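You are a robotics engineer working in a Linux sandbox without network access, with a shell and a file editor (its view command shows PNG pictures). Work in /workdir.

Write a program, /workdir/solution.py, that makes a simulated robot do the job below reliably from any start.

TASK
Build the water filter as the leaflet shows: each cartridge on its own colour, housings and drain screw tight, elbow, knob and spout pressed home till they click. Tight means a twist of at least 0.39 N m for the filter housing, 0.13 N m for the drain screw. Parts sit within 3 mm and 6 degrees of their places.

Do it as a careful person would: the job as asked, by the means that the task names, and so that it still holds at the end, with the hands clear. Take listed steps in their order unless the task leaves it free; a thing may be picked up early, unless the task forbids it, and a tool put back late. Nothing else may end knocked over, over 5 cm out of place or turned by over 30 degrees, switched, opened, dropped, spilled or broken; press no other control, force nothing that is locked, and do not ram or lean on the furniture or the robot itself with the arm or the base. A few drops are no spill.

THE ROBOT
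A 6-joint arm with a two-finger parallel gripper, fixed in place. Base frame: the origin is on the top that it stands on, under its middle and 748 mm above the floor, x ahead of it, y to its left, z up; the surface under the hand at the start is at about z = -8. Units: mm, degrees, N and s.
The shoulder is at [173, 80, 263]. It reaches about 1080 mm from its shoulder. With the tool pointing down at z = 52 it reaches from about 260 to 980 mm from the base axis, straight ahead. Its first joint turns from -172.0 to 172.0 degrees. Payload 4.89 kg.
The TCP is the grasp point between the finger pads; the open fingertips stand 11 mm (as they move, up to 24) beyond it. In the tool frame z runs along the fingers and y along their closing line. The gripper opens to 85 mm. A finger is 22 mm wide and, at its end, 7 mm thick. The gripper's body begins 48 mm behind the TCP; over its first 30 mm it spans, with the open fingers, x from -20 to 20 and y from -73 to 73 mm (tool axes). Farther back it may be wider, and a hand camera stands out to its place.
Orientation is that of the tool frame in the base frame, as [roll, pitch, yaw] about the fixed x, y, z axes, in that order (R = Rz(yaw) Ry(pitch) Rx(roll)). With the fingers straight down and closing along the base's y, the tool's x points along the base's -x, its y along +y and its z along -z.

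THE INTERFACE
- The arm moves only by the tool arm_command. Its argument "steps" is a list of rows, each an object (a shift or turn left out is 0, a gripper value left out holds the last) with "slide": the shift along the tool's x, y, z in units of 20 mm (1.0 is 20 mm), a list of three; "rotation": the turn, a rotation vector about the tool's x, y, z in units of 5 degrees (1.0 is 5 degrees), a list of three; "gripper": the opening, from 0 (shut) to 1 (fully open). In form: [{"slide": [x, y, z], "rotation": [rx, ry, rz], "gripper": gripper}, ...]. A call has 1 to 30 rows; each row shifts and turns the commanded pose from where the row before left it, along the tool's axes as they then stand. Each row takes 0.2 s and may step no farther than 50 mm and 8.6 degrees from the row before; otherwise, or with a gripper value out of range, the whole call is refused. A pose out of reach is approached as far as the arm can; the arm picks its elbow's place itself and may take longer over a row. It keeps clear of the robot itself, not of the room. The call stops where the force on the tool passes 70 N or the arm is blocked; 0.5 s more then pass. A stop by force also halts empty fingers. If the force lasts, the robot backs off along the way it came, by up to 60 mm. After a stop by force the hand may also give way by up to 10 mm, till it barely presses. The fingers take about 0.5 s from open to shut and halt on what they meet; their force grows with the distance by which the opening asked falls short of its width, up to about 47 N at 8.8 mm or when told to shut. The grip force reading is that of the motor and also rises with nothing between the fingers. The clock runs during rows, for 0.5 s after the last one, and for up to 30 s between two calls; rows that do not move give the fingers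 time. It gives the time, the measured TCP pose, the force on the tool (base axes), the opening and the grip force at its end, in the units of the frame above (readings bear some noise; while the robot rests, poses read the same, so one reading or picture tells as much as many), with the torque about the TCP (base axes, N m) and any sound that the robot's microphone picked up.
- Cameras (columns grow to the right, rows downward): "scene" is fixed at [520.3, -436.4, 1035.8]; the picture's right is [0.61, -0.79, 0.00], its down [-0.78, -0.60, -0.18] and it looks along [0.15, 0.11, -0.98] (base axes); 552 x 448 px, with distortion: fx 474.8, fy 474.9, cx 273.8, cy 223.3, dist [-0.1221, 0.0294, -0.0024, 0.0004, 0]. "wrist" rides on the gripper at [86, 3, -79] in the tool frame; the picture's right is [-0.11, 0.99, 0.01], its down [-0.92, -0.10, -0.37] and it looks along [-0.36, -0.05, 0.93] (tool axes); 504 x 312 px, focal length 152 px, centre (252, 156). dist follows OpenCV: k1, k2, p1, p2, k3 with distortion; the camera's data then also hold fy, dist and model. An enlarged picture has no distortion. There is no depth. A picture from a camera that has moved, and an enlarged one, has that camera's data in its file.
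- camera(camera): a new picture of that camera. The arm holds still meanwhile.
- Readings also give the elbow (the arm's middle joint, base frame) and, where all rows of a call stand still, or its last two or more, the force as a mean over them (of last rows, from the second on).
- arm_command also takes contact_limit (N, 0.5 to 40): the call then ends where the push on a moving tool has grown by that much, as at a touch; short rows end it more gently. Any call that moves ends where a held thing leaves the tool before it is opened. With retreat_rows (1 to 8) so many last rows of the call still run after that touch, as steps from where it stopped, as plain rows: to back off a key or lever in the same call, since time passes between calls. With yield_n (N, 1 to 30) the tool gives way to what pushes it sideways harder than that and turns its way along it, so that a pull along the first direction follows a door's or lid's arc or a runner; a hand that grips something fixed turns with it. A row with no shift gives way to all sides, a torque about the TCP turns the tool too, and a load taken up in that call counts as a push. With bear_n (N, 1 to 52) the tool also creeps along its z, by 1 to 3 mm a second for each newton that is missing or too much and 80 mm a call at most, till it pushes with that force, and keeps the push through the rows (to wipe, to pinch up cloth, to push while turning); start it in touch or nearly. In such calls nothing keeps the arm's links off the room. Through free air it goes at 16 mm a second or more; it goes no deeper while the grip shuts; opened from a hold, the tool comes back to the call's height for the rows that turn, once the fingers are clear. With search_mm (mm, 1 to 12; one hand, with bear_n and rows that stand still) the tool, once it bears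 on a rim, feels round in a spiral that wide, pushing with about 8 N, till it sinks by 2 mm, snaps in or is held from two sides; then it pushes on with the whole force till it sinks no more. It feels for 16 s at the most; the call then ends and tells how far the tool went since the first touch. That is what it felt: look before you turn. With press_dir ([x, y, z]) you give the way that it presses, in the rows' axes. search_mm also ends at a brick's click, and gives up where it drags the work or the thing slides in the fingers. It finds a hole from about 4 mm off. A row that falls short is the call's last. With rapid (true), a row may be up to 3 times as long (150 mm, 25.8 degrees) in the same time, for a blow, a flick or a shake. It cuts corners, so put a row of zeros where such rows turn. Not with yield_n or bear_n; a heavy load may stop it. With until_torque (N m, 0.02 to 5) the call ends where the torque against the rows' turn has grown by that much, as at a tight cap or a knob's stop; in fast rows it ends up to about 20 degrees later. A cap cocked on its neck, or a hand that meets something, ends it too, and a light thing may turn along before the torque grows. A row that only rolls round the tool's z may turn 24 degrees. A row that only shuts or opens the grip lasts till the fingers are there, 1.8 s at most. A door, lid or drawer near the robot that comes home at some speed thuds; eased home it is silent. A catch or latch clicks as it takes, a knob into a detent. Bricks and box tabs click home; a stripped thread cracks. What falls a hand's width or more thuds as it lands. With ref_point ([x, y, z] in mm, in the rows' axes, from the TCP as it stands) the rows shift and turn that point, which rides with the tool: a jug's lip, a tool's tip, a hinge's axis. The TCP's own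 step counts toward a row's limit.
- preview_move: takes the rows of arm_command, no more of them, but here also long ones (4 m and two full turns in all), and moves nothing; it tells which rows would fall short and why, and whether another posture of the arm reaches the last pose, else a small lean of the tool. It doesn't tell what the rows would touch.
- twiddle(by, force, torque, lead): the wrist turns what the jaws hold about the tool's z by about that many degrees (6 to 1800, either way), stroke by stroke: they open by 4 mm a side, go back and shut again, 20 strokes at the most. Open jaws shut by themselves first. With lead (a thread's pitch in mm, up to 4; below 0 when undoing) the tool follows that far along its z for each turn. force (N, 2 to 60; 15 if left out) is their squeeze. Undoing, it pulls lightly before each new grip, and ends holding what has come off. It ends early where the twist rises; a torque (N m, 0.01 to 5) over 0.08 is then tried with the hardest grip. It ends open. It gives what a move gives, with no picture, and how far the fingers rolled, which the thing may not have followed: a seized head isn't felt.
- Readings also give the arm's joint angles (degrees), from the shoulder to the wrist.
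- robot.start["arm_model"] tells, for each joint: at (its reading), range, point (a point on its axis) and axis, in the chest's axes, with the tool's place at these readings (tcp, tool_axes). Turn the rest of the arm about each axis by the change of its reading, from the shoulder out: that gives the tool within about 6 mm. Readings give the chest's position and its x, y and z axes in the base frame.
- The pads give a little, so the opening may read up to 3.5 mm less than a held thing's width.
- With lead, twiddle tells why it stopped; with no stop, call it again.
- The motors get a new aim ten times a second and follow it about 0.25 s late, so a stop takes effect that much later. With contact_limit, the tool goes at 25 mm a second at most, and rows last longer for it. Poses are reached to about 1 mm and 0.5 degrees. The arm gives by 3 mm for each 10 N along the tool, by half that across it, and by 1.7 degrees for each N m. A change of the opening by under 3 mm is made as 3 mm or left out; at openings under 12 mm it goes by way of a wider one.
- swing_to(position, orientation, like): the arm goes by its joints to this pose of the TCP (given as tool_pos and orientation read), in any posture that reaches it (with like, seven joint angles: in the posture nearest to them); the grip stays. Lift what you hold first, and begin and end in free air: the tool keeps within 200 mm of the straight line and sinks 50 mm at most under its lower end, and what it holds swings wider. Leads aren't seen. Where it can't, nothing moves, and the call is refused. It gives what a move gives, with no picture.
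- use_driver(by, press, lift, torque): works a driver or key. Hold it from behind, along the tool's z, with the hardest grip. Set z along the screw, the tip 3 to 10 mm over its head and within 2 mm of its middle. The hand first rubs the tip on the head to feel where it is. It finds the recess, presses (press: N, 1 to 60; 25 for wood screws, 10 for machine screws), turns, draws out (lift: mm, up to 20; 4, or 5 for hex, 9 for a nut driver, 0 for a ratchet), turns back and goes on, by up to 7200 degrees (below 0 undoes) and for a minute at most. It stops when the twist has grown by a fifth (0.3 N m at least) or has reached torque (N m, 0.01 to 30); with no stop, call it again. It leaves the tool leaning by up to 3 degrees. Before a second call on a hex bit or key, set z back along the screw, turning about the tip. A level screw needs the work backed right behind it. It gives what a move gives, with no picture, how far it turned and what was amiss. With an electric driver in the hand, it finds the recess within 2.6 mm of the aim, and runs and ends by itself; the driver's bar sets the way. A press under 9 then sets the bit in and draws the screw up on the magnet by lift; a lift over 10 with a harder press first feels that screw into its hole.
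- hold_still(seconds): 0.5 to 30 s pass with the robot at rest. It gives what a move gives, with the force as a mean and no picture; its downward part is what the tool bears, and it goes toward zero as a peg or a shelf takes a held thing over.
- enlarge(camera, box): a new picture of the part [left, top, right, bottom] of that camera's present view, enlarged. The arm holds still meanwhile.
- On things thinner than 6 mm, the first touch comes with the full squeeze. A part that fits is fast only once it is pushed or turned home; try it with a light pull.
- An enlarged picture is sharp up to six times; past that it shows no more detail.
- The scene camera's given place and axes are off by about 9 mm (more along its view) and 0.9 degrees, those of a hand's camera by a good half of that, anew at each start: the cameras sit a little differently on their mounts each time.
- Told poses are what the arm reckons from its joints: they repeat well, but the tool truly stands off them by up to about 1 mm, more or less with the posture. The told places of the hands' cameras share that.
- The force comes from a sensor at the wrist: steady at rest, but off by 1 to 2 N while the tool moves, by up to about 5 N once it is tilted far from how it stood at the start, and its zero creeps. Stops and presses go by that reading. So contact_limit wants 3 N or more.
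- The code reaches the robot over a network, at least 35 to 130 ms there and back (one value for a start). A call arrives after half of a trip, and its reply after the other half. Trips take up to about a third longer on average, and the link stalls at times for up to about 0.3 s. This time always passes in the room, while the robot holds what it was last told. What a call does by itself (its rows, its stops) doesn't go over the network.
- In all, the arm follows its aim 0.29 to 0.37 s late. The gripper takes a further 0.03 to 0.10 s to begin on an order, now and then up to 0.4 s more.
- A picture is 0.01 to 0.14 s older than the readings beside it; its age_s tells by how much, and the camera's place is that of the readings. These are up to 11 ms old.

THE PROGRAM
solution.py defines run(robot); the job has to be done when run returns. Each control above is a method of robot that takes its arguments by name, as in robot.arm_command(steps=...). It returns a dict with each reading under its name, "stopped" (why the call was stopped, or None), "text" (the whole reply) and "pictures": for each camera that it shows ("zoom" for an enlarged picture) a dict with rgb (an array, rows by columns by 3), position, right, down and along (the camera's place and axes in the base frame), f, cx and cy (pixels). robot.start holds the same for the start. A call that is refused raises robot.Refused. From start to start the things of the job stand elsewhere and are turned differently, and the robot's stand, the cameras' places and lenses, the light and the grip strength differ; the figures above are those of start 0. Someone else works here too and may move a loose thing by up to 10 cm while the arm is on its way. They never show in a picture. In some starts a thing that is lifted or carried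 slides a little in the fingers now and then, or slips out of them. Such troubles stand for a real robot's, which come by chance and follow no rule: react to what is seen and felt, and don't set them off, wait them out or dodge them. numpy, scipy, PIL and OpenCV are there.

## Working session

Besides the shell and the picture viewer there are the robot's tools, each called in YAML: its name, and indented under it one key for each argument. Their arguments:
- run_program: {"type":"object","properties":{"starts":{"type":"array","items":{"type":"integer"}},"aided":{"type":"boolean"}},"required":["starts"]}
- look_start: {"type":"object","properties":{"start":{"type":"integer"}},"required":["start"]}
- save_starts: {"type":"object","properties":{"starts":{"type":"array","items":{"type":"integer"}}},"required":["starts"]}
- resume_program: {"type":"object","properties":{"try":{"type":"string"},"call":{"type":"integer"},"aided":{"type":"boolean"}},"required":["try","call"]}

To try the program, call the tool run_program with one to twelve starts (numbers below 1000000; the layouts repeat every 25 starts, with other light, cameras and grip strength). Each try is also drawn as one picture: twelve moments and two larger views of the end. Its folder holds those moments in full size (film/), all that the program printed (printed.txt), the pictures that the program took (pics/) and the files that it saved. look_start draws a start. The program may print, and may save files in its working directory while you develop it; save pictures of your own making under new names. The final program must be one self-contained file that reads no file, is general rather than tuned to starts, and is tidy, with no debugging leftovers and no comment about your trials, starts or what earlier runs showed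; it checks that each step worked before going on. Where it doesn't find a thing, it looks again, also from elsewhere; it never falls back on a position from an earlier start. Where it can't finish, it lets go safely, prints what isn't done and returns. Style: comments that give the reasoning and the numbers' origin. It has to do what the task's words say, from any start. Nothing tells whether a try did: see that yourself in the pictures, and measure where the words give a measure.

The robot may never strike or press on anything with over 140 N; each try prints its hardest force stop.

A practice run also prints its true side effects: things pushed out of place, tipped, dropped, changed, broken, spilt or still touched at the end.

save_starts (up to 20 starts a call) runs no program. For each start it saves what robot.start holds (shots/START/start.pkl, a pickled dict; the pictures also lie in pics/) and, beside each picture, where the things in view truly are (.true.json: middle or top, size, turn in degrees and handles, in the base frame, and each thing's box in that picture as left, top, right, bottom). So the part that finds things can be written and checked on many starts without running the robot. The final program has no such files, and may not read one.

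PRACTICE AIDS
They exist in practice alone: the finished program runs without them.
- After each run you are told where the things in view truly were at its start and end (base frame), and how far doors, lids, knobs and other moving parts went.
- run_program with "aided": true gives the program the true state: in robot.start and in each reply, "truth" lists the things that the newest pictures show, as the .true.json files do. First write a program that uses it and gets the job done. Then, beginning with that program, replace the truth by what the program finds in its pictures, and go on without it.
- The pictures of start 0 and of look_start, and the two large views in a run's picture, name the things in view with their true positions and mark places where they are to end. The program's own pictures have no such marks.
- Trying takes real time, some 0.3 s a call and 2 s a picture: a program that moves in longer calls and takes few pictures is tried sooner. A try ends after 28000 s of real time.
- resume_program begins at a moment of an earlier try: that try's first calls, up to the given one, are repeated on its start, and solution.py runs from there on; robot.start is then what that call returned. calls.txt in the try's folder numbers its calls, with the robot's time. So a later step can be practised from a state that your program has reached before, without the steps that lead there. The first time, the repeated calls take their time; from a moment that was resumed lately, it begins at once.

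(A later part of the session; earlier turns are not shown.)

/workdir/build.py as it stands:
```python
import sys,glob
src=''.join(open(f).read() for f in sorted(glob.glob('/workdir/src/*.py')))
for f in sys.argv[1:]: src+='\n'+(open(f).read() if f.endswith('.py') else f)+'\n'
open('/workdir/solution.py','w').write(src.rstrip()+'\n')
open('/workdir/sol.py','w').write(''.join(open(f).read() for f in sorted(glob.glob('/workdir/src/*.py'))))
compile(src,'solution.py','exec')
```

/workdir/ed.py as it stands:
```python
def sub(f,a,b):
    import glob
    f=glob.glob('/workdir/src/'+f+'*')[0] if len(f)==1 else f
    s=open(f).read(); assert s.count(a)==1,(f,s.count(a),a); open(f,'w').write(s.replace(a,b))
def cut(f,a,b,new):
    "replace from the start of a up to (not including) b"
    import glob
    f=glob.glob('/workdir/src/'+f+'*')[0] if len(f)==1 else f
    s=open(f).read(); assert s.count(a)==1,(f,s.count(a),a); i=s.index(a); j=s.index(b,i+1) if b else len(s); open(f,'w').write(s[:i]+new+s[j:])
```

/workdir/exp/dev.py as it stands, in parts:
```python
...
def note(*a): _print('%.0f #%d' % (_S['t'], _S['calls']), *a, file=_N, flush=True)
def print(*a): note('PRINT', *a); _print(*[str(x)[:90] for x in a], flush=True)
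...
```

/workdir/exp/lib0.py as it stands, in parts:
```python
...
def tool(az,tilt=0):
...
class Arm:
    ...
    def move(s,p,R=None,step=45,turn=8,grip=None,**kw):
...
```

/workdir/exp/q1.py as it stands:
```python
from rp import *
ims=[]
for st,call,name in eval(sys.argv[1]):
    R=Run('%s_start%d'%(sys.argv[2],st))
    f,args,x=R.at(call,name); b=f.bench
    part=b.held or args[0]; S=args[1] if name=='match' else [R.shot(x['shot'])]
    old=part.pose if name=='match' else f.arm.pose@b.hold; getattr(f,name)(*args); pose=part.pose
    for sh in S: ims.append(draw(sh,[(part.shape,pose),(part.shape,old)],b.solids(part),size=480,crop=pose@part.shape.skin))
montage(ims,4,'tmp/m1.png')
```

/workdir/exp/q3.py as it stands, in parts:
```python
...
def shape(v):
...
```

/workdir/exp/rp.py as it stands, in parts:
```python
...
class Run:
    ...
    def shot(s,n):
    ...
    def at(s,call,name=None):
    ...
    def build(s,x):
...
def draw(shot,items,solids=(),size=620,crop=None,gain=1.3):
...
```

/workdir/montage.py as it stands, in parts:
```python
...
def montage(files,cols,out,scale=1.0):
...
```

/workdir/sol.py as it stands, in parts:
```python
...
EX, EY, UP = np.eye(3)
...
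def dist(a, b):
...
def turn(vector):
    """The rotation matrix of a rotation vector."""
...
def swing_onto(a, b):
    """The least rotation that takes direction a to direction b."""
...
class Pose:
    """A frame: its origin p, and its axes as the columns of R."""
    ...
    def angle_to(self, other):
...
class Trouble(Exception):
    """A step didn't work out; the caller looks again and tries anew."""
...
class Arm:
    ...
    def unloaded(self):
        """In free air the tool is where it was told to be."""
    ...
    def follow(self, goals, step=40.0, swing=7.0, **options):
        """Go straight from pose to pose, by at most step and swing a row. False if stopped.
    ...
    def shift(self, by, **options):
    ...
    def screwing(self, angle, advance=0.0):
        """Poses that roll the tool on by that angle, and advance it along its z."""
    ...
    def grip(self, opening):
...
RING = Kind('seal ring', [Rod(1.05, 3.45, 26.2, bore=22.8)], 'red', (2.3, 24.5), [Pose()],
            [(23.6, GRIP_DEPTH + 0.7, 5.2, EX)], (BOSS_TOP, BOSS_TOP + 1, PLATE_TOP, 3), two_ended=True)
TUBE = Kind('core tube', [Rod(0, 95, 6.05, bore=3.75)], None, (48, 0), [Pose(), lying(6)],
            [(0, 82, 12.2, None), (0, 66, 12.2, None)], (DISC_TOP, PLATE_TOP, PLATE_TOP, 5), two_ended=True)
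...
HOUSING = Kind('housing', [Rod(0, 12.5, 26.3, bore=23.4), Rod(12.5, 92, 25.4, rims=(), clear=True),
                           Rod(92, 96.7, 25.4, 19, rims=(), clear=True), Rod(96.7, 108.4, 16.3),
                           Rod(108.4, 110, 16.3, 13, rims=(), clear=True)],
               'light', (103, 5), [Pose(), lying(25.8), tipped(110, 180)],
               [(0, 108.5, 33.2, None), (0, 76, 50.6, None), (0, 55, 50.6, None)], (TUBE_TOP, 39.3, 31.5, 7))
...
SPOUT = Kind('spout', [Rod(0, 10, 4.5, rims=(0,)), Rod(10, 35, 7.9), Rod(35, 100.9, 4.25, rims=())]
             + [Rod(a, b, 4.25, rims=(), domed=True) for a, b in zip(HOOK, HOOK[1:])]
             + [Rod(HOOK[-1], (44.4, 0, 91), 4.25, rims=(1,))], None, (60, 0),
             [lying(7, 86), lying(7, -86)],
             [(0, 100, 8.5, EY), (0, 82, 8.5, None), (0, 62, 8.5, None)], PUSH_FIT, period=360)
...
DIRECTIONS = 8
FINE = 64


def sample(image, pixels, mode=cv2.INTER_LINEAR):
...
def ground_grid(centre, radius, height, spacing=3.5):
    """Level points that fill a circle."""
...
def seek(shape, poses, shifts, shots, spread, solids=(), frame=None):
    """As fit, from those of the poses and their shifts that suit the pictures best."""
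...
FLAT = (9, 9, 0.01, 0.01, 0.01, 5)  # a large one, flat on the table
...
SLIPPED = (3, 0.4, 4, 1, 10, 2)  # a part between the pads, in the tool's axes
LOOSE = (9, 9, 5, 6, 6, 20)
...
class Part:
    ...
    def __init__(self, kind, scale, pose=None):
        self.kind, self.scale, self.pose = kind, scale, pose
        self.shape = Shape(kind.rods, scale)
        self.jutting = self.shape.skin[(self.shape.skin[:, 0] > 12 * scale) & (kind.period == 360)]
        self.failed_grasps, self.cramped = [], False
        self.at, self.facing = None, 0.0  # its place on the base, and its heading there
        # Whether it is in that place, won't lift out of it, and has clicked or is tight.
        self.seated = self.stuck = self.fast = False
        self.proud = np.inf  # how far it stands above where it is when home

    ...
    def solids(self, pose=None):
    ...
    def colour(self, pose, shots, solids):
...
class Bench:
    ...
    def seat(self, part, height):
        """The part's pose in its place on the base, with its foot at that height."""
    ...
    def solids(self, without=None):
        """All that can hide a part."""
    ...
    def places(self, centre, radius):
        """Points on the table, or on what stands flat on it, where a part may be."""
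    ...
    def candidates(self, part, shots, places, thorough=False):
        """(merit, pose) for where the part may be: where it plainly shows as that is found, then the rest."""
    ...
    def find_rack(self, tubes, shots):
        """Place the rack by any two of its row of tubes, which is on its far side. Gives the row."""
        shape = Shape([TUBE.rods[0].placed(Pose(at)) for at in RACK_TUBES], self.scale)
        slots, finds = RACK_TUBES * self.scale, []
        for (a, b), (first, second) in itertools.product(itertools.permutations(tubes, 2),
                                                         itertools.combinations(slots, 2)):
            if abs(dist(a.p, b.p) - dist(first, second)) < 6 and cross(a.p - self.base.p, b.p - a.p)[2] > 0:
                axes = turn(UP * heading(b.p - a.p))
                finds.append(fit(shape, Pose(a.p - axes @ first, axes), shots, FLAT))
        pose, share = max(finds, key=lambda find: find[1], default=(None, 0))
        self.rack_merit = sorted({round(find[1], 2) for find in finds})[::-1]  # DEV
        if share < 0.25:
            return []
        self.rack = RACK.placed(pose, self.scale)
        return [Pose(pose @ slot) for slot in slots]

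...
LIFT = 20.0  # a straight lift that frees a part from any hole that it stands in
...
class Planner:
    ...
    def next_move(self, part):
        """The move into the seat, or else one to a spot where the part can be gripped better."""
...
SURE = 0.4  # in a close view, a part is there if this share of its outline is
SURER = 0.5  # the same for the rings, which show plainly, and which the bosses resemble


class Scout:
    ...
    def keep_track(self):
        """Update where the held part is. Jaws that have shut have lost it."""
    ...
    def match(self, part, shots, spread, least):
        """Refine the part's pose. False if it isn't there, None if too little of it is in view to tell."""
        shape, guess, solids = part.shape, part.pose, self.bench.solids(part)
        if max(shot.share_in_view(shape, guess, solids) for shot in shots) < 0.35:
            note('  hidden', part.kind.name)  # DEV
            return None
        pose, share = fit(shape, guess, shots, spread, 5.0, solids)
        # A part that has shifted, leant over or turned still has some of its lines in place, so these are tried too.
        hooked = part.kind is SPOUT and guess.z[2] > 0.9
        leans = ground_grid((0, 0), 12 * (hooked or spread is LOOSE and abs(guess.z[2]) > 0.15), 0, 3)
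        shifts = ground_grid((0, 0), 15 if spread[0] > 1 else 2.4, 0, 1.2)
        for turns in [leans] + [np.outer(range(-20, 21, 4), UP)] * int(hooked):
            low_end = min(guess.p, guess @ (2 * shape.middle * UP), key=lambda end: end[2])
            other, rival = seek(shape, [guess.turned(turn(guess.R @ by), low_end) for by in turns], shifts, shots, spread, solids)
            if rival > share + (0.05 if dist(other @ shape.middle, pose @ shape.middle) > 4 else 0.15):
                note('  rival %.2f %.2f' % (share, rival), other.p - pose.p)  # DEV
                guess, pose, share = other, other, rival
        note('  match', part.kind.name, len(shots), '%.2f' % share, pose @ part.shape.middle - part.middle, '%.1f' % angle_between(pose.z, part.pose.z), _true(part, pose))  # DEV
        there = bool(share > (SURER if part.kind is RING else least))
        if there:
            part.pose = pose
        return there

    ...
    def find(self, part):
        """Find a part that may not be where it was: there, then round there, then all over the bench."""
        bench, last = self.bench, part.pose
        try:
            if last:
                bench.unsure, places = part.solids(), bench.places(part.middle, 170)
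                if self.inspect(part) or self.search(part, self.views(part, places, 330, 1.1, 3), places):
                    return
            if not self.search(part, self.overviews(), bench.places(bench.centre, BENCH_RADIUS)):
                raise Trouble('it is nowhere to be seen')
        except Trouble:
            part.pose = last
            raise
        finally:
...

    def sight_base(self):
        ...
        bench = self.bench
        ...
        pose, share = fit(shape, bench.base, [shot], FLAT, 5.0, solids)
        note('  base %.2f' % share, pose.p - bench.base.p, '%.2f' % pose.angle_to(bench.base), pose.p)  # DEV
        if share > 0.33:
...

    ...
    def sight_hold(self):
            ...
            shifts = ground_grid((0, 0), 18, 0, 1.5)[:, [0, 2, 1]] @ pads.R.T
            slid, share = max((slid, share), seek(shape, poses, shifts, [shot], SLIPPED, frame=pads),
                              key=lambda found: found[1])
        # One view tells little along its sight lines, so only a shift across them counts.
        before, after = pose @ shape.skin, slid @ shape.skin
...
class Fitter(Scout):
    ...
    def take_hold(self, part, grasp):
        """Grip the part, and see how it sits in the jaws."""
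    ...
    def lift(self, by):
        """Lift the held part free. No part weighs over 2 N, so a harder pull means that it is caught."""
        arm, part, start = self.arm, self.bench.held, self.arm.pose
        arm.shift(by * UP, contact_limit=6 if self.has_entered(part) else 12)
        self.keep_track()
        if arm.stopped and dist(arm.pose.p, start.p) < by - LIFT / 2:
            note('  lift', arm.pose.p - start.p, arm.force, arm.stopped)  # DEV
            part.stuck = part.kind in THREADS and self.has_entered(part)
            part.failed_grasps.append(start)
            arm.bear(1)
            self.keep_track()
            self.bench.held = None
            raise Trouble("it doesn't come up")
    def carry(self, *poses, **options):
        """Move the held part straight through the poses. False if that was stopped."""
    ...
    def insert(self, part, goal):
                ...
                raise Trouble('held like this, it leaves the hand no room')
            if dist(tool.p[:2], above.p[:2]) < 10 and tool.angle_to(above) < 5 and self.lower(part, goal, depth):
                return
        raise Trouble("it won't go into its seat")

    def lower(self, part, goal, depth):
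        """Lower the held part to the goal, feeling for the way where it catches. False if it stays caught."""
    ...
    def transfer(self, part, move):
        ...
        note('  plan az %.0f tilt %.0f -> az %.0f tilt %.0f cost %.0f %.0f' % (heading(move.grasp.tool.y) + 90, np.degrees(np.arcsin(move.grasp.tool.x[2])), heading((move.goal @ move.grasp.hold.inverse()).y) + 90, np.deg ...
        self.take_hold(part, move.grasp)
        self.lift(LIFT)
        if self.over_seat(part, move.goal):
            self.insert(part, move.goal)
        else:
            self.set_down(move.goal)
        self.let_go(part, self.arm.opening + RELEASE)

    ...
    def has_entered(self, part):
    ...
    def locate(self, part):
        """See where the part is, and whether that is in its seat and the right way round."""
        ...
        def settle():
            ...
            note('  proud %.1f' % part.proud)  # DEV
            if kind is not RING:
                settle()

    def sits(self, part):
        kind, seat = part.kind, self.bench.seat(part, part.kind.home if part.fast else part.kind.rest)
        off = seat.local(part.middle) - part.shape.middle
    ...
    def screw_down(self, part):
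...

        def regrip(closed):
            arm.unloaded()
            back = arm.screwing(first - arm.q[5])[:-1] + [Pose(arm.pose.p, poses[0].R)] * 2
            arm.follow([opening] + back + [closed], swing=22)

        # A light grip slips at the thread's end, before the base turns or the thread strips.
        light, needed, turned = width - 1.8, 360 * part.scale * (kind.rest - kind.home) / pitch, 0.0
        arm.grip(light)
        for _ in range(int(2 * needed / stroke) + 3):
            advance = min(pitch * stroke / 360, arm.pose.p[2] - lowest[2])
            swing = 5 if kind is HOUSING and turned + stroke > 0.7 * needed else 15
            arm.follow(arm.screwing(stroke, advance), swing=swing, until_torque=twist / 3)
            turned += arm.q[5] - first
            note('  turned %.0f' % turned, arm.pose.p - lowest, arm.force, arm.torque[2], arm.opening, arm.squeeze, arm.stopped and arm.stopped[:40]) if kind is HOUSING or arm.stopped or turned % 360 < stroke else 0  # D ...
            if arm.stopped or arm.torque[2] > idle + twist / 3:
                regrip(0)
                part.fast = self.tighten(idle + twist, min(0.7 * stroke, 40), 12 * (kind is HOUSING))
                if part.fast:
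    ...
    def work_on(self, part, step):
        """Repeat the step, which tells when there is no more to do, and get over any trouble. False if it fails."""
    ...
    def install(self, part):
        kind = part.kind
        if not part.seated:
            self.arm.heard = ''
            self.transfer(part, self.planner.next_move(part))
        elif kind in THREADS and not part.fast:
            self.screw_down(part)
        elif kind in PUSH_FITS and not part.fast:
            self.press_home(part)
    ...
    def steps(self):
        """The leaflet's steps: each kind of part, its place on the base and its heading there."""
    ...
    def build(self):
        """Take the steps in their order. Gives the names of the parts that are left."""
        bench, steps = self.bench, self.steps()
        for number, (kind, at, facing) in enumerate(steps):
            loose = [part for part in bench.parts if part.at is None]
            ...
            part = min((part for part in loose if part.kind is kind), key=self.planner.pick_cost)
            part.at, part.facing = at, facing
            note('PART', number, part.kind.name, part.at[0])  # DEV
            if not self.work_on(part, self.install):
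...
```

```bash
cd /workdir && sed -n '/PART 9/,/PART 11/p' runs/024_start220/notes.txt | cut -c1-170; sed -n '/PART 9/,/PART 10/p' runs/024_start216/notes.txt | grep "turned\|twist\|stroke" | cut -c1-170; sed -n 292,320p <(cat src/d_vision.py src/e_search.py)
```

```text
366 #267 PART 9 housing 76.0
366 #267   plan az 201 tilt 30 -> az 255 tilt -60 cost 12 17 [ 763.  -151.8   39.7]
370 #269   match housing 1 0.63 [ 0.1 -0.5 -0.1] 0.1 TRUE[ 0.4  0.6 -0.1] tilt 90
378 #273   gripped 54.2 54.1 [ 0.9 -0.2 -0.7] 47.9
378 #275   match housing 1 0.60 [-0.1  0.2 -0.6] 0.2 TRUE[ 0.5 -0.6  0.5] tilt 90
388 #280   in hand 0.64 0.64 aside 0.9 [-0.5 -0.4  0.6] [-0.   0.1  0.4] TRUE[ 0.7 -0.1  0.9] tilt 0 TRUE[ 0.1 -0.7  0.8] tilt 0
388 #281   base 0.75 [ 0.4 -0.1  0. ] 0.41 [ 688.4 -111.7   -2.3]
388 #282   guide 0.62 [-0.  0.  0.]
391 #285   over [ 0.2  0.7 91.6] 0.7
398 #288   down [-0.6  0.6  1.8] [-2.7  1.2  1.9] stopped in row 7: the force on the tool 
403 #292   match housing 1 0.65 [-1.  -1.9  3.7] 1.6 TRUE[ 1.   2.4 -2.2] tilt 0
403 #292   sits [ 0.6 -2.2  3.7] lean 1.6 yaw 0.0
403 #292   sits [ 0.6 -2.2  3.7] lean 1.6 yaw 0.0
403 #292   proud 12.0
403 #292   stroke 330
407 #294   base 0.66 [ 0.3 -0.3 -0. ] 0.24 [ 688.7 -112.    -2.3]
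418 #299   turned 330 [ 0.2 -0.3  5.3] [-0.3 -0.1  0.8] 0.02 36.0 16.8 None
429 #301   turned 660 [0.6 0.1 3.1] [-0.1 -1.1  0.4] 0.05 36.0 16.9 None
450 #305   turned 990 [-0.1  0.2  1.6] [-0.6 -0.1 -6.3] 0.02 36.0 16.5 None
473 #309   turned 1293 [0.1 0.  2.1] [ 0.6  0.7 -0.4] -0.07 36.0 16.7 stopped in row 3: the torque grew by the
481 #312     twist -163.4 0.12 [-3.3 -0.2 10.2]
482 #313     twist -161.7 0.29 [-2.5  0.5 11.1]
483 #314     twist -159.7 0.44 [-3.2  0.1 11. ]
484 #315     twist -158.0 0.54 [-0.9 -0.4  9.9]
485 #316     twist -156.3 0.62 [1.2 0.2 9.4]
488 #319   match housing 1 0.62 [ 1.  -1.1  0.9] 0.5 TRUE[-0.4  0.6 -1.1] tilt 0
488 #319   sits [ 1.4 -0.2  0.9] lean 0.5 yaw 0.0
488 #319   proud 0.9
488 #319 PART 10 housing 0.0
488 #319   plan az 138 tilt 50 -> az 165 tilt -40 cost 10 13 [706.9 -94.4  39.7]
498 #322   match housing 1 0.61 [-0.4 -1.   0.1] 0.5 TRUE[-0.1 -0.  -0.2] tilt 90
507 #326   gripped 54.2 54.1 [-0.2 -0.6 -0.6] 47.8
507 #328   match housing 1 0.62 [-0.1  0.3  0.2] 0.9 TRUE[-0.1 -0.3 -0.5] tilt 90
515 #333   in hand 0.16 0.50 aside 11.0 [-11.9  -0.4   8.4] [ 0.6  0.2 -0.8] TRUE[15.1 -5.1  1.3] tilt 2 TRUE[ 1.3 -0.9  0.2] tilt 2
515 #334   base 0.31 [0.5 0.9 0. ] 0.70 [ 689.2 -111.2   -2.3]
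521 #339   base sought 0.62 [ 6.9  9.8 -0. ] 8.16 [ 695.6 -102.3   -2.3]
530 #346   in hand 0.19 0.61 aside 7.7 [5.4 0.6 3.9] [-0.6  0.4  1.3] TRUE[ 0.3  0.1 -5.9] tilt 3 TRUE[ 1.6 -1.3  0.5] tilt 3
530 #348   base 0.74 [ 0.   0.2 -0. ] 0.01 [ 695.6 -102.1   -2.3]
530 #349   guide 0.77 [-0.3  0.1  0. ]
534 #352   over [ 0.5 -1.  91. ] 0.7
541 #355   down [ 0.5 -0.3  1.3] [-0.3 -1.   2.5] stopped in row 7: the force on the tool 
544 #358   match housing 1 0.61 [ 0.4 -0.1  3.7] 1.1 TRUE[ 2.8 -0.9 -2.2] tilt 0
544 #358   sits [0.3 0.3 3.7] lean 1.1 yaw 0.0
544 #358   sits [0.3 0.3 3.7] lean 1.1 yaw 0.0
544 #358   proud 12.0
544 #358   stroke 330
552 #362   base 0.60 [ 2.8 -1.5 -0. ] 0.37 [ 698.  -103.4   -2.3]
564 #367   turned 330 [ 3.2 -1.2  5.9] [0.3 0.  0.3] -0.01 36.0 17.1 None
575 #369   turned 660 [ 3.7 -1.5  3.6] [3.5 0.2 0. ] 0.04 36.0 17.4 None
597 #373   turned 990 [ 3.  -1.7  1.1] [ 0.1 -0.7 -9.3] 0.02 36.0 16.9 None
618 #377   turned 1295 [ 3.8 -2.   2.4] [ 1.1 -0.5 -0.4] -0.12 36.0 17.5 stopped in row 3: the torque grew by the
625 #380     twist -163.7 0.4 [-0.1  0.8  6.2]
626 #381     twist -162.2 0.62 [-1.9 -0.2  8.7]
631 #384   match housing 1 0.63 [ 1.  -0.8  0.5] 0.2 TRUE[-0.6  0.3 -0.7] tilt 0
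631 #384   sits [1.2 0.3 0.5] lean 0.2 yaw 0.0
631 #384   proud 0.5
631 #384 PART 11 housing -76.0
446 #274   stroke 330
466 #282   turned 330 [1.3 0.5 6.2] [ 0.2 -0.1  0.4] 0.07 40.0 13.5 None
477 #284   turned 660 [1.3 0.2 3.8] [0.2 0.2 0.6] 0.07 40.0 13.6 None
500 #288   turned 990 [1.2 0.6 1.4] [-0.4  0.2 -2.5] 0.08 40.0 14.5 None
512 #290   turned 1136 [1.2 0.5 3.1] [ 2.2 -0.4  0.2] -0.13 39.6 14.4 stopped in row 30: the torque grew by th
519 #293     twist -163.6 0.26 [-1.8  1.2  8.2]
520 #294     twist -162.1 0.6 [-0.8  1.4  7.1]
        count += len(points)
    return total / count


def seek(shape, poses, shifts, shots, spread, solids=(), frame=None):
    """As fit, from those of the poses and their shifts that suit the pictures best."""
    scores = np.array([line_scores(shape, pose, shifts, shots, solids) for pose in poses])
    guesses = [poses[k].shifted(shifts[scores[k].argmax()]) for k in np.argsort(-scores.max(axis=1))[:3]]
    return max((fit(shape, guess, shots, spread, 3.0, solids, frame) for guess in guesses), key=lambda found: found[1])


def top_view(shot, image, corner, size, spacing):
    """The image laid onto a level rectangle that begins at the corner; x runs along its columns."""
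    row = corner + np.outer(np.arange(0, size[0], spacing), EX)
    return sample(image, np.float32([shot.project(row + y * EY) for y in np.arange(0, size[1], spacing)]))


def peaks_of(image, window, count):
    """The (column, row) of the highest local maxima."""
    rows, columns = np.nonzero((image == ndimage.maximum_filter(image, window)) & (image > 0))
    return np.c_[columns, rows][np.argsort(-image[rows, columns])[:count]]


def base_guesses(shot):
    """Poses and scales of the base, from pairs of bull's-eyes such as its bosses make."""
    # The table is about level with the robot's foot, which puts the bosses near this height.
    corner, spacing = np.r_[shot.eye[:2] - 600, 40.0], 1.5
    view = top_view(shot, np.log(shot.rgb[..., 2] + 8) * shot.open, corner, (1200, 1200), spacing)
    slope = cv2.Sobel(view, -1, 1, 0) + 1j * cv2.Sobel(view, -1, 0, 1)
```

```bash
cd /workdir && export OMP_NUM_THREADS=1 OPENBLAS_NUM_THREADS=1 && cat > tmp/p1.py <<'EOF'
from ed import *
# 1. match
cut('h','''        hooked = part.kind is SPOUT and guess.z[2] > 0.9
''','''            low_end = min(''','''        hooked = part.kind is SPOUT and guess.z[2] > 0.9
        leans = ground_grid((0, 0), 12 * (hooked or spread == LOOSE and abs(guess.z[2]) > 0.15), 0, 3)
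        shifts = ground_grid((0, 0), 15 if spread[0] > 1 else 2.4, 0, 1.2)
        for turns in [leans] + [np.outer(range(-20, 21, 4), UP)] * int(hooked and spread[5] > 10):
''')
# 2. rack
sub('i','''        self.take_hold(part, move.grasp)
        self.lift(LIFT)
''','''        self.take_hold(part, move.grasp)
        if part.kind is SPOUT and part.pose.z[2] > 0.98:
            # It leans in its hole; drawn out askew, it would wedge there and take the rack along.
            self.arm.unloaded()
            self.carry(part.pose.turned(swing_onto(part.pose.z, UP)))
        self.lift(LIFT)
''')
cut('i','''        """Lift the held part free. No part''','''            note('  lift',''','''        """Lift the held part free. No part weighs over 2 N, so a harder pull means that it is caught."""
        arm, part, start = self.arm, self.bench.held, self.arm.pose
        arm.shift(by * UP, contact_limit=6 if self.has_entered(part) else 12)
        self.keep_track()
        # The rack is loose, and weighs only 4 N.
        laden = part.kind in (TUBE, SPOUT) and arm.force[2] < arm.zero - 2.7
        note('  weight %.1f' % (arm.zero - arm.force[2]))  # DEV
        if laden:
            arm.follow([start], step=3, contact_limit=12)
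        if laden or arm.stopped and dist(arm.pose.p, start.p) < by - LIFT / 2:
''')
# 3. under
sub('e','''        self.at, self.facing = None, 0.0  # its place on the base, and its heading there
''','''        self.at, self.facing = None, 0.0  # its place on the base, and its heading there
        self.under = None  # the part that goes into that place before it
''')
sub('i','''            if dist(tool.p[:2], above.p[:2]) < 10 and tool.angle_to(above) < 5 and self.lower(part, goal, depth):
                return
''','''            if dist(tool.p[:2], above.p[:2]) < 10 and tool.angle_to(above) < 5:
                if self.lower(part, goal, depth):
                    return
                # Where it has jammed on the part under it, that may have come up with it.
                if part.under and not self.locate(part.under):
                    raise Trouble('the part under it has come out')
''')
sub('i','''            if kind is not RING:
                settle()

''','''            if kind is not RING:
                settle()
        return part.seated

''')
sub('i','''        kind = part.kind
        if not part.seated:
            self.arm.heard = \'\'
''','''        kind = part.kind
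        if part.under and not part.under.seated:
            if not self.work_on(part.under, self.install):
                raise Trouble('the part under it is missing')
        elif not part.seated:
            self.arm.heard = \'\'
''')
sub('i','''        bench, steps = self.bench, self.steps()
''','''        bench, steps, topmost = self.bench, self.steps(), {}
''')
sub('i','''            part.at, part.facing = at, facing
''','''            part.at, part.facing, part.under = at, facing, topmost.get(tuple(at))
            topmost[tuple(at)] = part
''')
# 4. find
sub('h','''                bench.unsure, places = part.solids(), bench.places(part.middle, 170)
''','''                bench.unsure, places = part.solids(), bench.places(part.middle, 170)
                if part.at is not None:
                    bench.unsure += part.solids(bench.seat(part, part.kind.rest))
''')
# 5. sight_base
sub('h','''        note('  base %.2f' % share''','''        if share < 0.55:
            # Turned a little, it still has some of its lines in place.
            poses = [bench.base.turned(turn(UP * yaw)) for yaw in np.arange(-9, 10, 1.5)]
            pose, share = max((pose, share), seek(shape, poses, ground_grid((0, 0), 14, 0, 2), [shot], FLAT, solids),
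                              key=share_of)
        note('  base %.2f' % share''')
sub('h','''            slid, share = max((slid, share), seek(shape, poses, shifts, [shot], SLIPPED, frame=pads),
                              key=lambda found: found[1])
''','''            slid, share = max((slid, share), seek(shape, poses, shifts, [shot], SLIPPED, frame=pads), key=share_of)
''')
sub('d','''for guess in guesses), key=lambda found: found[1])''','''for guess in guesses), key=share_of)''')
sub('f','''max(finds, key=lambda find: find[1], default=(None, 0))''','''max(finds, key=share_of, default=(None, 0))''')
sub('d','''FINE = 64
''','''FINE = 64
share_of = operator.itemgetter(1)  # of a fit, which gives a pose and the share of the outline that is there
''')
# 6. screw_down
cut('i','''        def regrip(closed):''','''            turned += arm.q[5] - first''','''        def regrip(closed):
            arm.unloaded()
            back = arm.screwing(first - arm.q[5])[:-1] + [Pose(arm.pose.p, poses[0].R)] * 2
            arm.follow([opening] + back + [closed], swing=22)

        # A light grip slips at the thread's end, before the base turns or the thread strips.
        light, needed, turned = width - 1.8, 360 * part.scale * (kind.rest - kind.home) / pitch, 0.0
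        arm.grip(light)
        for _ in range(int(2 * needed / stroke) + 3):
            advance = min(pitch * stroke / 360, arm.pose.p[2] - lowest[2])
            if kind is HOUSING and turned + stroke > 0.7 * needed:
                # Near the end the hand goes slowly, and leans with 5 N so that the base doesn't turn along.
                arm.shift(-(advance + 1.5) * UP)
                arm.follow(arm.screwing(stroke) + [arm.screwing(stroke, -1.5)[-1]], swing=5, until_torque=twist / 3)
            else:
                arm.follow(arm.screwing(stroke, advance), swing=15, until_torque=twist / 3)
''')
EOF
cp -r src tmp/src_pre029 && python3 - < tmp/p1.py && python3 build.py exp/dev.py && grep -n "lambda" src/*.py | grep -v DEV; timeout 560 python3 exp/r3.py 024_start211 024_start220 024_start223 024_start218
```

```text
src/b_arm.py:190:                self.aim = min(fine, key=lambda at: dist(at.p, self.pose.p) + at.angle_to(self.pose))
src/d_vision.py:7:TONES = {'light': lambda r, g, b: np.minimum(np.minimum(r, g), b),
src/d_vision.py:8:         'dark': lambda r, g, b: -np.maximum(np.maximum(r, g), b),
src/d_vision.py:9:         'red': lambda r, g, b: r - g,
src/d_vision.py:10:         'yellow': lambda r, g, b: 0.7 * g - b}
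src/e_search.py:195:    for _, pose in sorted(feet, key=lambda foot: -foot[0])[:16]:
src/e_search.py:200:    for merit, pose, size in sorted(guesses, key=lambda guess: -guess[0]):
src/f_bench.py:34:                   key=lambda kinds: sum(TONES[kind.tone](*log) for kind, log in zip(kinds, logs)))
src/f_bench.py:74:            board = min(self.boards, key=lambda board: dist(board.middle, self.centre))
src/f_bench.py:139:                merit, pose = max(finds, key=lambda find: find[0])
src/f_bench.py:184:        a, b = max(itertools.combinations(feet, 2), key=lambda pair: dist(*pair))
src/g_plan.py:150:        for cost, eye, pose in sorted(options, key=lambda option: option[0]):
src/h_scout.py:39:        for tight, stretch in itertools.groupby(way, key=lambda step: step[1]):
src/h_scout.py:121:            low_end = min(guess.p, guess @ (2 * shape.middle * UP), key=lambda end: end[2])
src/i_job.py:253:        tool = max(poses, key=lambda pose: abs(pose.y @ unit(part.pose.z * (1, 1, 0))) - pose.angle_to(arm.pose) / 900)
024_start211 #242 white cartridge (9, 9, 5) 0.53>0.74 d3.5 e4.2>1.7 lean 143.0 0.4s
024_start211 #811 spout (0.8, 0.8, 6) 0.74>0.75 d0.8 e0.0>0.8 lean 1.4 0.4s
024_start211 #821 spout (9, 9, 0.3) 0.54>0.64 d4.3 e3.0>4.5 lean 6.4 0.5s
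024_start211 #851 spout (0.8, 0.8, 0.4) 0.45>0.51 d4.5 e0.0>4.5 lean 2.7 0.2s
024_start220 #418 housing (0.8, 0.8, 6) 0.60>0.40 d6.6 e2.3>5.3 lean 0.0 0.1s
024_start220 #875 spout (0.8, 0.8, 0.4) 0.44>0.62 d4.9 e0.0>4.9 lean 3.0 0.2s
024_start220 #882 spout (0.8, 0.8, 6) 0.43>0.56 d6.1 e0.0>6.1 lean 2.7 0.3s
024_start223 #120 seal ring (0.8, 0.8, 6) 0.38>0.38 d2.0 e87.5>89.0 lean 0.0 0.0s
024_start223 #125 seal ring (9, 9, 5) 0.39>0.62 d1.8 e88.5>87.6 lean 17.5 0.4s
024_start223 #153 seal ring (9, 9, 5) 0.68>-1.00 d2.2 e0.4>2.5 lean 1.6 0.0s
024_start218 #785 spout (0.8, 0.8, 6) 0.55>0.61 d5.0 e0.0>5.0 lean 3.5 0.3s
024_start218 #790 spout (9, 9, 5) 0.33>0.67 d3.4 e0.0>3.4 lean 3.4 0.9s
024_start218 #803 spout (9, 9, 5) 0.51>-1.00 d3.3 e0.0>3.3 lean 90.0 0.0s
024_start218 #810 spout (9, 9, 5) 0.35>-1.00 d2.7 e0.0>2.7 lean 91.8 0.0s
024_start218 #830 spout (9, 9, 5) 0.36>0.36 d4.0 e0.0>4.0 lean 90.0 0.1s
024_start218 #1260 spout (9, 9, 5) 0.34>0.34 d1.9 e0.0>1.9 lean 107.5 0.7s
```

```bash
cd /workdir && export OMP_NUM_THREADS=1 OPENBLAS_NUM_THREADS=1 && rm -f tmp/m1.png && python3 exp/q1.py "[(223,125,'match'),(211,821,'match'),(211,851,'match'),(220,875,'match'),(220,882,'match'),(220,854,'match'),(220,418,'match')]" 024 | cut -c1-150; sed -n '/#118 /,/#160 /p' runs/024_start223/notes.txt | cut -c1-170 | head -40
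```

```text
  rival 0.39 0.62 [ 0.2 -0.6 -1.1]
  match seal ring 2 0.62 [ 0.4 -2.1 -4.7] 17.5 
  rival 0.54 0.64 [ 2.9 -3.8 -0. ]
  match spout 1 0.64 [-0.9  3.9 -3. ] 6.0 
  rival 0.45 0.51 [-0.2 -0.   0.1]
  match spout 1 0.51 [-2.8 -2.4 -1.2] 2.7 
  rival 0.44 0.62 [ 0.1 -0.   0. ]
  match spout 1 0.62 [-3.1 -1.5 -1.3] 3.0 
  rival 0.43 0.56 [-2.2  0.1  3.1]
  match spout 1 0.56 [-5.  -1.4 -3.1] 2.7 
  match spout 1 0.58 [ 0.1 -0.1 -0. ] 0.3 
  match housing 1 0.40 [-0.3  1.9 -1.4] 0.8 
```

View /workdir/tmp/m1.png

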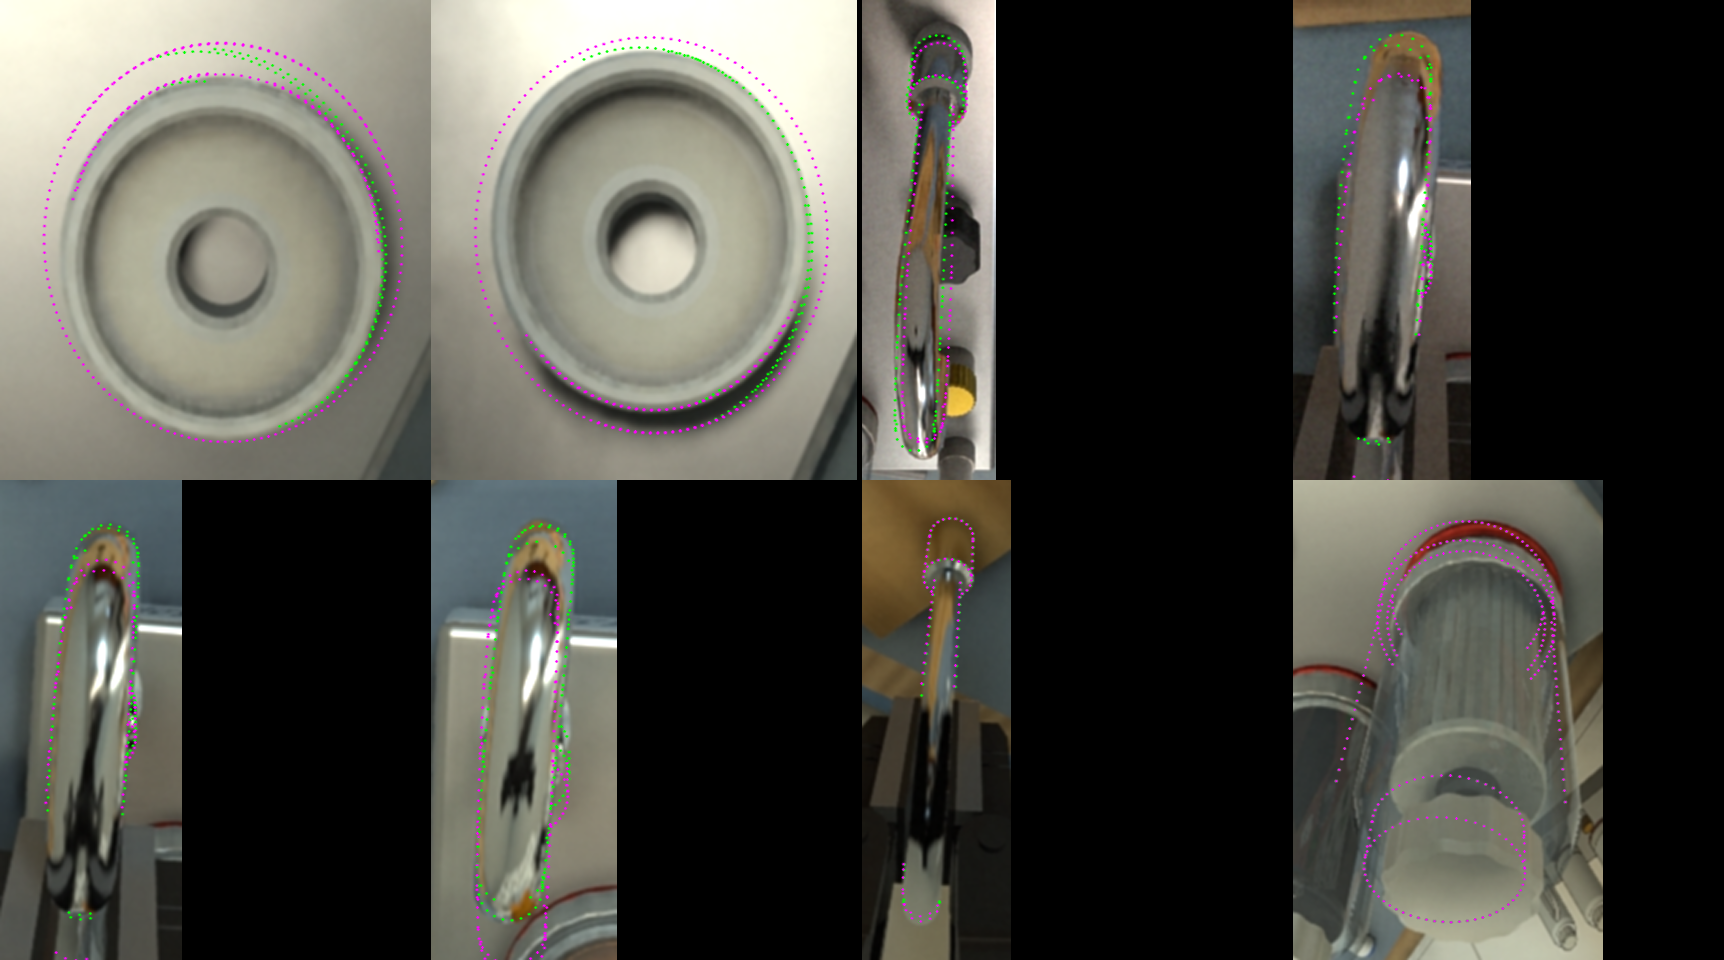

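```bash
cd /workdir && export OMP_NUM_THREADS=1 OPENBLAS_NUM_THREADS=1 && cat > exp/r4.py <<'EOF'
"colour of every matched part"
from rp import *
import re,time
def one(name):
    R=Run(name); out=[]; L=[]; sol.note=lambda *a:L.append(a); N=open(R.d+'/notes.txt').read()
    for x in R.states:
        if x['name']=='match' and x['parts'][x['args'][0][1]][0] in ('seal ring',):
            f,args,_=R.build(x); p=args[0]
            sol.SURER=0.2
            r=f.match(*args)
            if r:
                c=p.colour(p.pose,args[1],f.bench.solids(p))/f.bench.white
                out.append((round(float(c[1]/c[0]),2),float(L[-1][3]),name,x['call'],args[2][0]))
    return out
if __name__=='__main__':
    from multiprocessing import Pool
    O=sorted(sum(Pool(2).map(one,sys.argv[1:]),[]))
    print(len(O),np.percentile([o[0] for o in O],[0,50,90])); print(*O[-14:],sep='\n'); print(sorted(O,key=lambda o:o[1])[:8])
EOF
timeout 570 python3 exp/r4.py $(cd runs; ls -d 024_* 022_*)
```

```text
155 [0.3 0.4 0.5]
(0.54, 0.87, '022_start203', 90, 0.8)
(0.54, 0.92, '022_start213', 130, 0.8)
(0.55, 0.87, '022_start213', 92, 0.8)
(0.56, 0.82, '024_start223', 148, 9)
(0.56, 0.84, '022_start215', 102, 0.8)
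(0.56, 0.9, '024_start215', 102, 0.8)
(0.57, 0.86, '022_start217', 80, 0.8)
(0.57, 0.92, '022_start212', 112, 0.8)
(0.58, 0.82, '022_start217', 99, 0.8)
(0.6, 0.91, '022_start212', 83, 0.8)
(0.61, 0.89, '022_start215', 83, 0.8)
(0.75, 0.88, '024_start223', 138, 9)
(0.98, 0.38, '024_start223', 120, 0.8)
(0.98, 0.62, '024_start223', 125, 9)
[(0.98, 0.38, '024_start223', 120, 0.8), (0.98, 0.62, '024_start223', 125, 9), (0.37, 0.76, '024_start220', 85, 0.8), (0.4, 0.76, '022_start203', 128, 0.8), (0.48, 0.77, '024_start219', 119, 0.8), (0.45, 0.79, '022_start212', 102, 0.8), (0.48, 0.79, '022_start212', 131, 0.8), (0.51, 0.81, '024_start220', 124, 0.8)]
```

```bash
cd /workdir && export OMP_NUM_THREADS=1 OPENBLAS_NUM_THREADS=1 && cat > tmp/p2.py <<'EOF'
from ed import *
sub('h','''SURER = 0.5  # the same for the rings, which show plainly, and which the bosses resemble
''','')
sub('h','''        there = bool(share > (SURER if part.kind is RING else least))
        if there:
''','''        there = bool(share > least)
        if there and part.kind is RING:
            # A bare boss has much the outline of a ring, but not its red.
            red, green, _ = part.colour(pose, shots, solids) / self.bench.white
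            there = bool(green < 0.8 * red)
        if there:
''')
EOF
python3 - < tmp/p2.py && python3 build.py exp/dev.py; grep -n "" runs/024_start223/notes.txt | sed -n '40,75p' | cut -c1-170; cat > exp/r5.py <<'EOF'
from rp import *
R=Run('024_start223')
for x in R.states:
    if 119<x['call']<160: print(x['name'],x['call'],x['shot'])
f,args,x=R.at(121,'find'); b=f.bench; part=args[0]
S=[R.shot(x['shot']+k) for k in (2,3,4)]
places=b.places(part.middle,170); part.pose=None
C=list(itertools.islice(b.candidates(part,S,places,thorough=True),4))
ims=[]
for m,pose in C[:2]:
    for sh in S: ims.append(draw(sh,[(part.shape,pose)],b.solids(part),size=480,crop=pose@(2*part.shape.skin)))
montage(ims,3,'tmp/m1.png')
part.pose=C[0][1]; print(part.pose.p-b.table*UP,part.pose.z*100, f.sits(part))
m=f.planner.next_move(part); print(m.cost,m.grasp.tool.p,m.grasp.tool.z*100,m.grasp.hold.z*100,m.goal.p)
EOF
rm -f tmp/m1.png; python3 exp/r5.py
```

```text
40:135 #103   over [-0.2  0.8  1.9] 0.8
41:137 #104   down [-0.3  0.4 -1.7] [-0.3 -0.5  0.8] stopped in row 3: the force on the tool 
42:140 #107   match seal ring 1 0.91 [-0.9  0.   0.1] 2.9 TRUE[-0.  -0.3  0.1] tilt 0
43:140 #107   sits [ -0.7  -0.5 -19.2] lean 2.9 yaw 0.0
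44:140 #107   sits [ -0.7  -0.5 -19.2] lean 2.9 yaw 0.0
45:140 #107   proud 0.1
46:140 #107 PART 2 seal ring -76.0
47:140 #107   plan az 135 tilt 0 -> az 165 tilt 0 cost 8 13 [642.3 -75.7  46.4]
48:145 #109   match seal ring 1 0.96 [0.1 0.1 0.2] 0.1 TRUE[-0.2 -0.8 -0. ] tilt 0
49:154 #113   gripped 5.6 6.1 [-1.  -0.3  0.5] 61.9
50:154 #114   match seal ring 1 0.94 [ 0.1 -0.1  0.2] 0.2 TRUE[-0.4 -0.6 -0.2] tilt 0
51:159 #116     HEARD thud
52:159 #116     STOP stopped in row 14: the held thing left the tool; the commanded pose is now the measured one
53:159 #116 PRINT seal ring: it has slipped out of the jaws
54:163 #120   match seal ring 1 0.38 [ 1.1 -1.   1.3] 2.7 TRUE[ 71.5 -50.4  -1.1] tilt 0
55:163 #121   base 0.79 [0.  0.1 0. ] 0.03 [ 700.  -149.6   -4.2]
56:167 #125   match seal ring 2 0.39 [ 0.1 -0.7 -3.5] 2.0 TRUE[ 72.5 -50.7   3.7] tilt 0
57:176 #134   candidate seal ring 0.76 [ 715.1 -126.4   29.8] 0.9999997398811781
58:182 #138   match seal ring 2 0.88 [ 0.1 -0.  -1.8] 4.5 TRUE[-0.2 -0.5  2. ] tilt 0
59:182 #138   sits [ 88.8  -0.3 -21.1] lean 4.5 yaw 0.0
60:182 #138 PRINT seal ring: no way to grip it
61:204 #143   match seal ring 2 0.85 [-0.1 -0.   0.7] 2.3 TRUE[-0.1 -0.5  1.3] tilt 0
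62:204 #143   sits [ 88.7  -0.4 -20.4] lean 2.3 yaw 0.0
63:204 #143 PRINT seal ring: no way to grip it
64:223 #148   match seal ring 2 0.82 [ 0.3 -0.9 -1.2] 2.7 TRUE[-0.4  0.4  2.5] tilt 0
65:223 #148   sits [ 89.5  -0.9 -21.6] lean 1.6 yaw 0.0
66:223 #148 PRINT seal ring: no way to grip it
67:243 #153   match seal ring 2 0.68 [-0.4  0.1  2.2] 6.1 TRUE[0.  0.2 0.3] tilt 0
68:243 #153   sits [ 89.1  -1.  -19.4] lean 4.6 yaw 0.0
69:243 #153 PRINT seal ring: no way to grip it
70:263 #158   match seal ring 2 0.84 [-0.1  0.5 -1.1] 2.3 TRUE[ 0.1 -0.3  1.4] tilt 0
71:263 #158   sits [ 88.7  -0.7 -20.5] lean 4.0 yaw 0.0
72:263 #158 PRINT seal ring: no way to grip it
73:263 #158 PRINT Not done: seal ring, core tube, core tube, core tube, orange cartridge, black cartridge, white cartridge, housing, housing, housing, drain screw, elbow,
74:280 #159 FINAL filter base [ 0.  0. 21.] turn 0 tilt 0
75:280 #159 FINAL seal ring [-0.3 22.6 28.6] turn 159 tilt 0
match 120 26
sight_base 120 26
find 121 27
match 125 29
match 138 34
install 138 34
find 139 34
match 143 36
install 143 36
find 144 36
match 148 38
install 148 38
find 149 38
match 153 40
install 153 40
find 154 40
match 158 42
install 158 42
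  candidate seal ring 0.45 [ 688.7 -164.5   29.9] 0.999999797969781
  candidate seal ring 0.80 [ 687.  -165.1   39.6] 0.9408076683277377
  candidate seal ring 0.80 [ 687.  -165.1   39.6] 0.9407804462118446
  sits [ 88.8 -46.6 -19.2] lean 0.0 yaw 0.0
[ 688.7 -164.5   31.4] [  0.  -0. 100.] False
13.257077860133084 [ 679.2 -191.1   54.8] [-29.6  17.1 -94. ] [ 34.1  -0.  -94. ] [642.4 -75.6  46.4]
```

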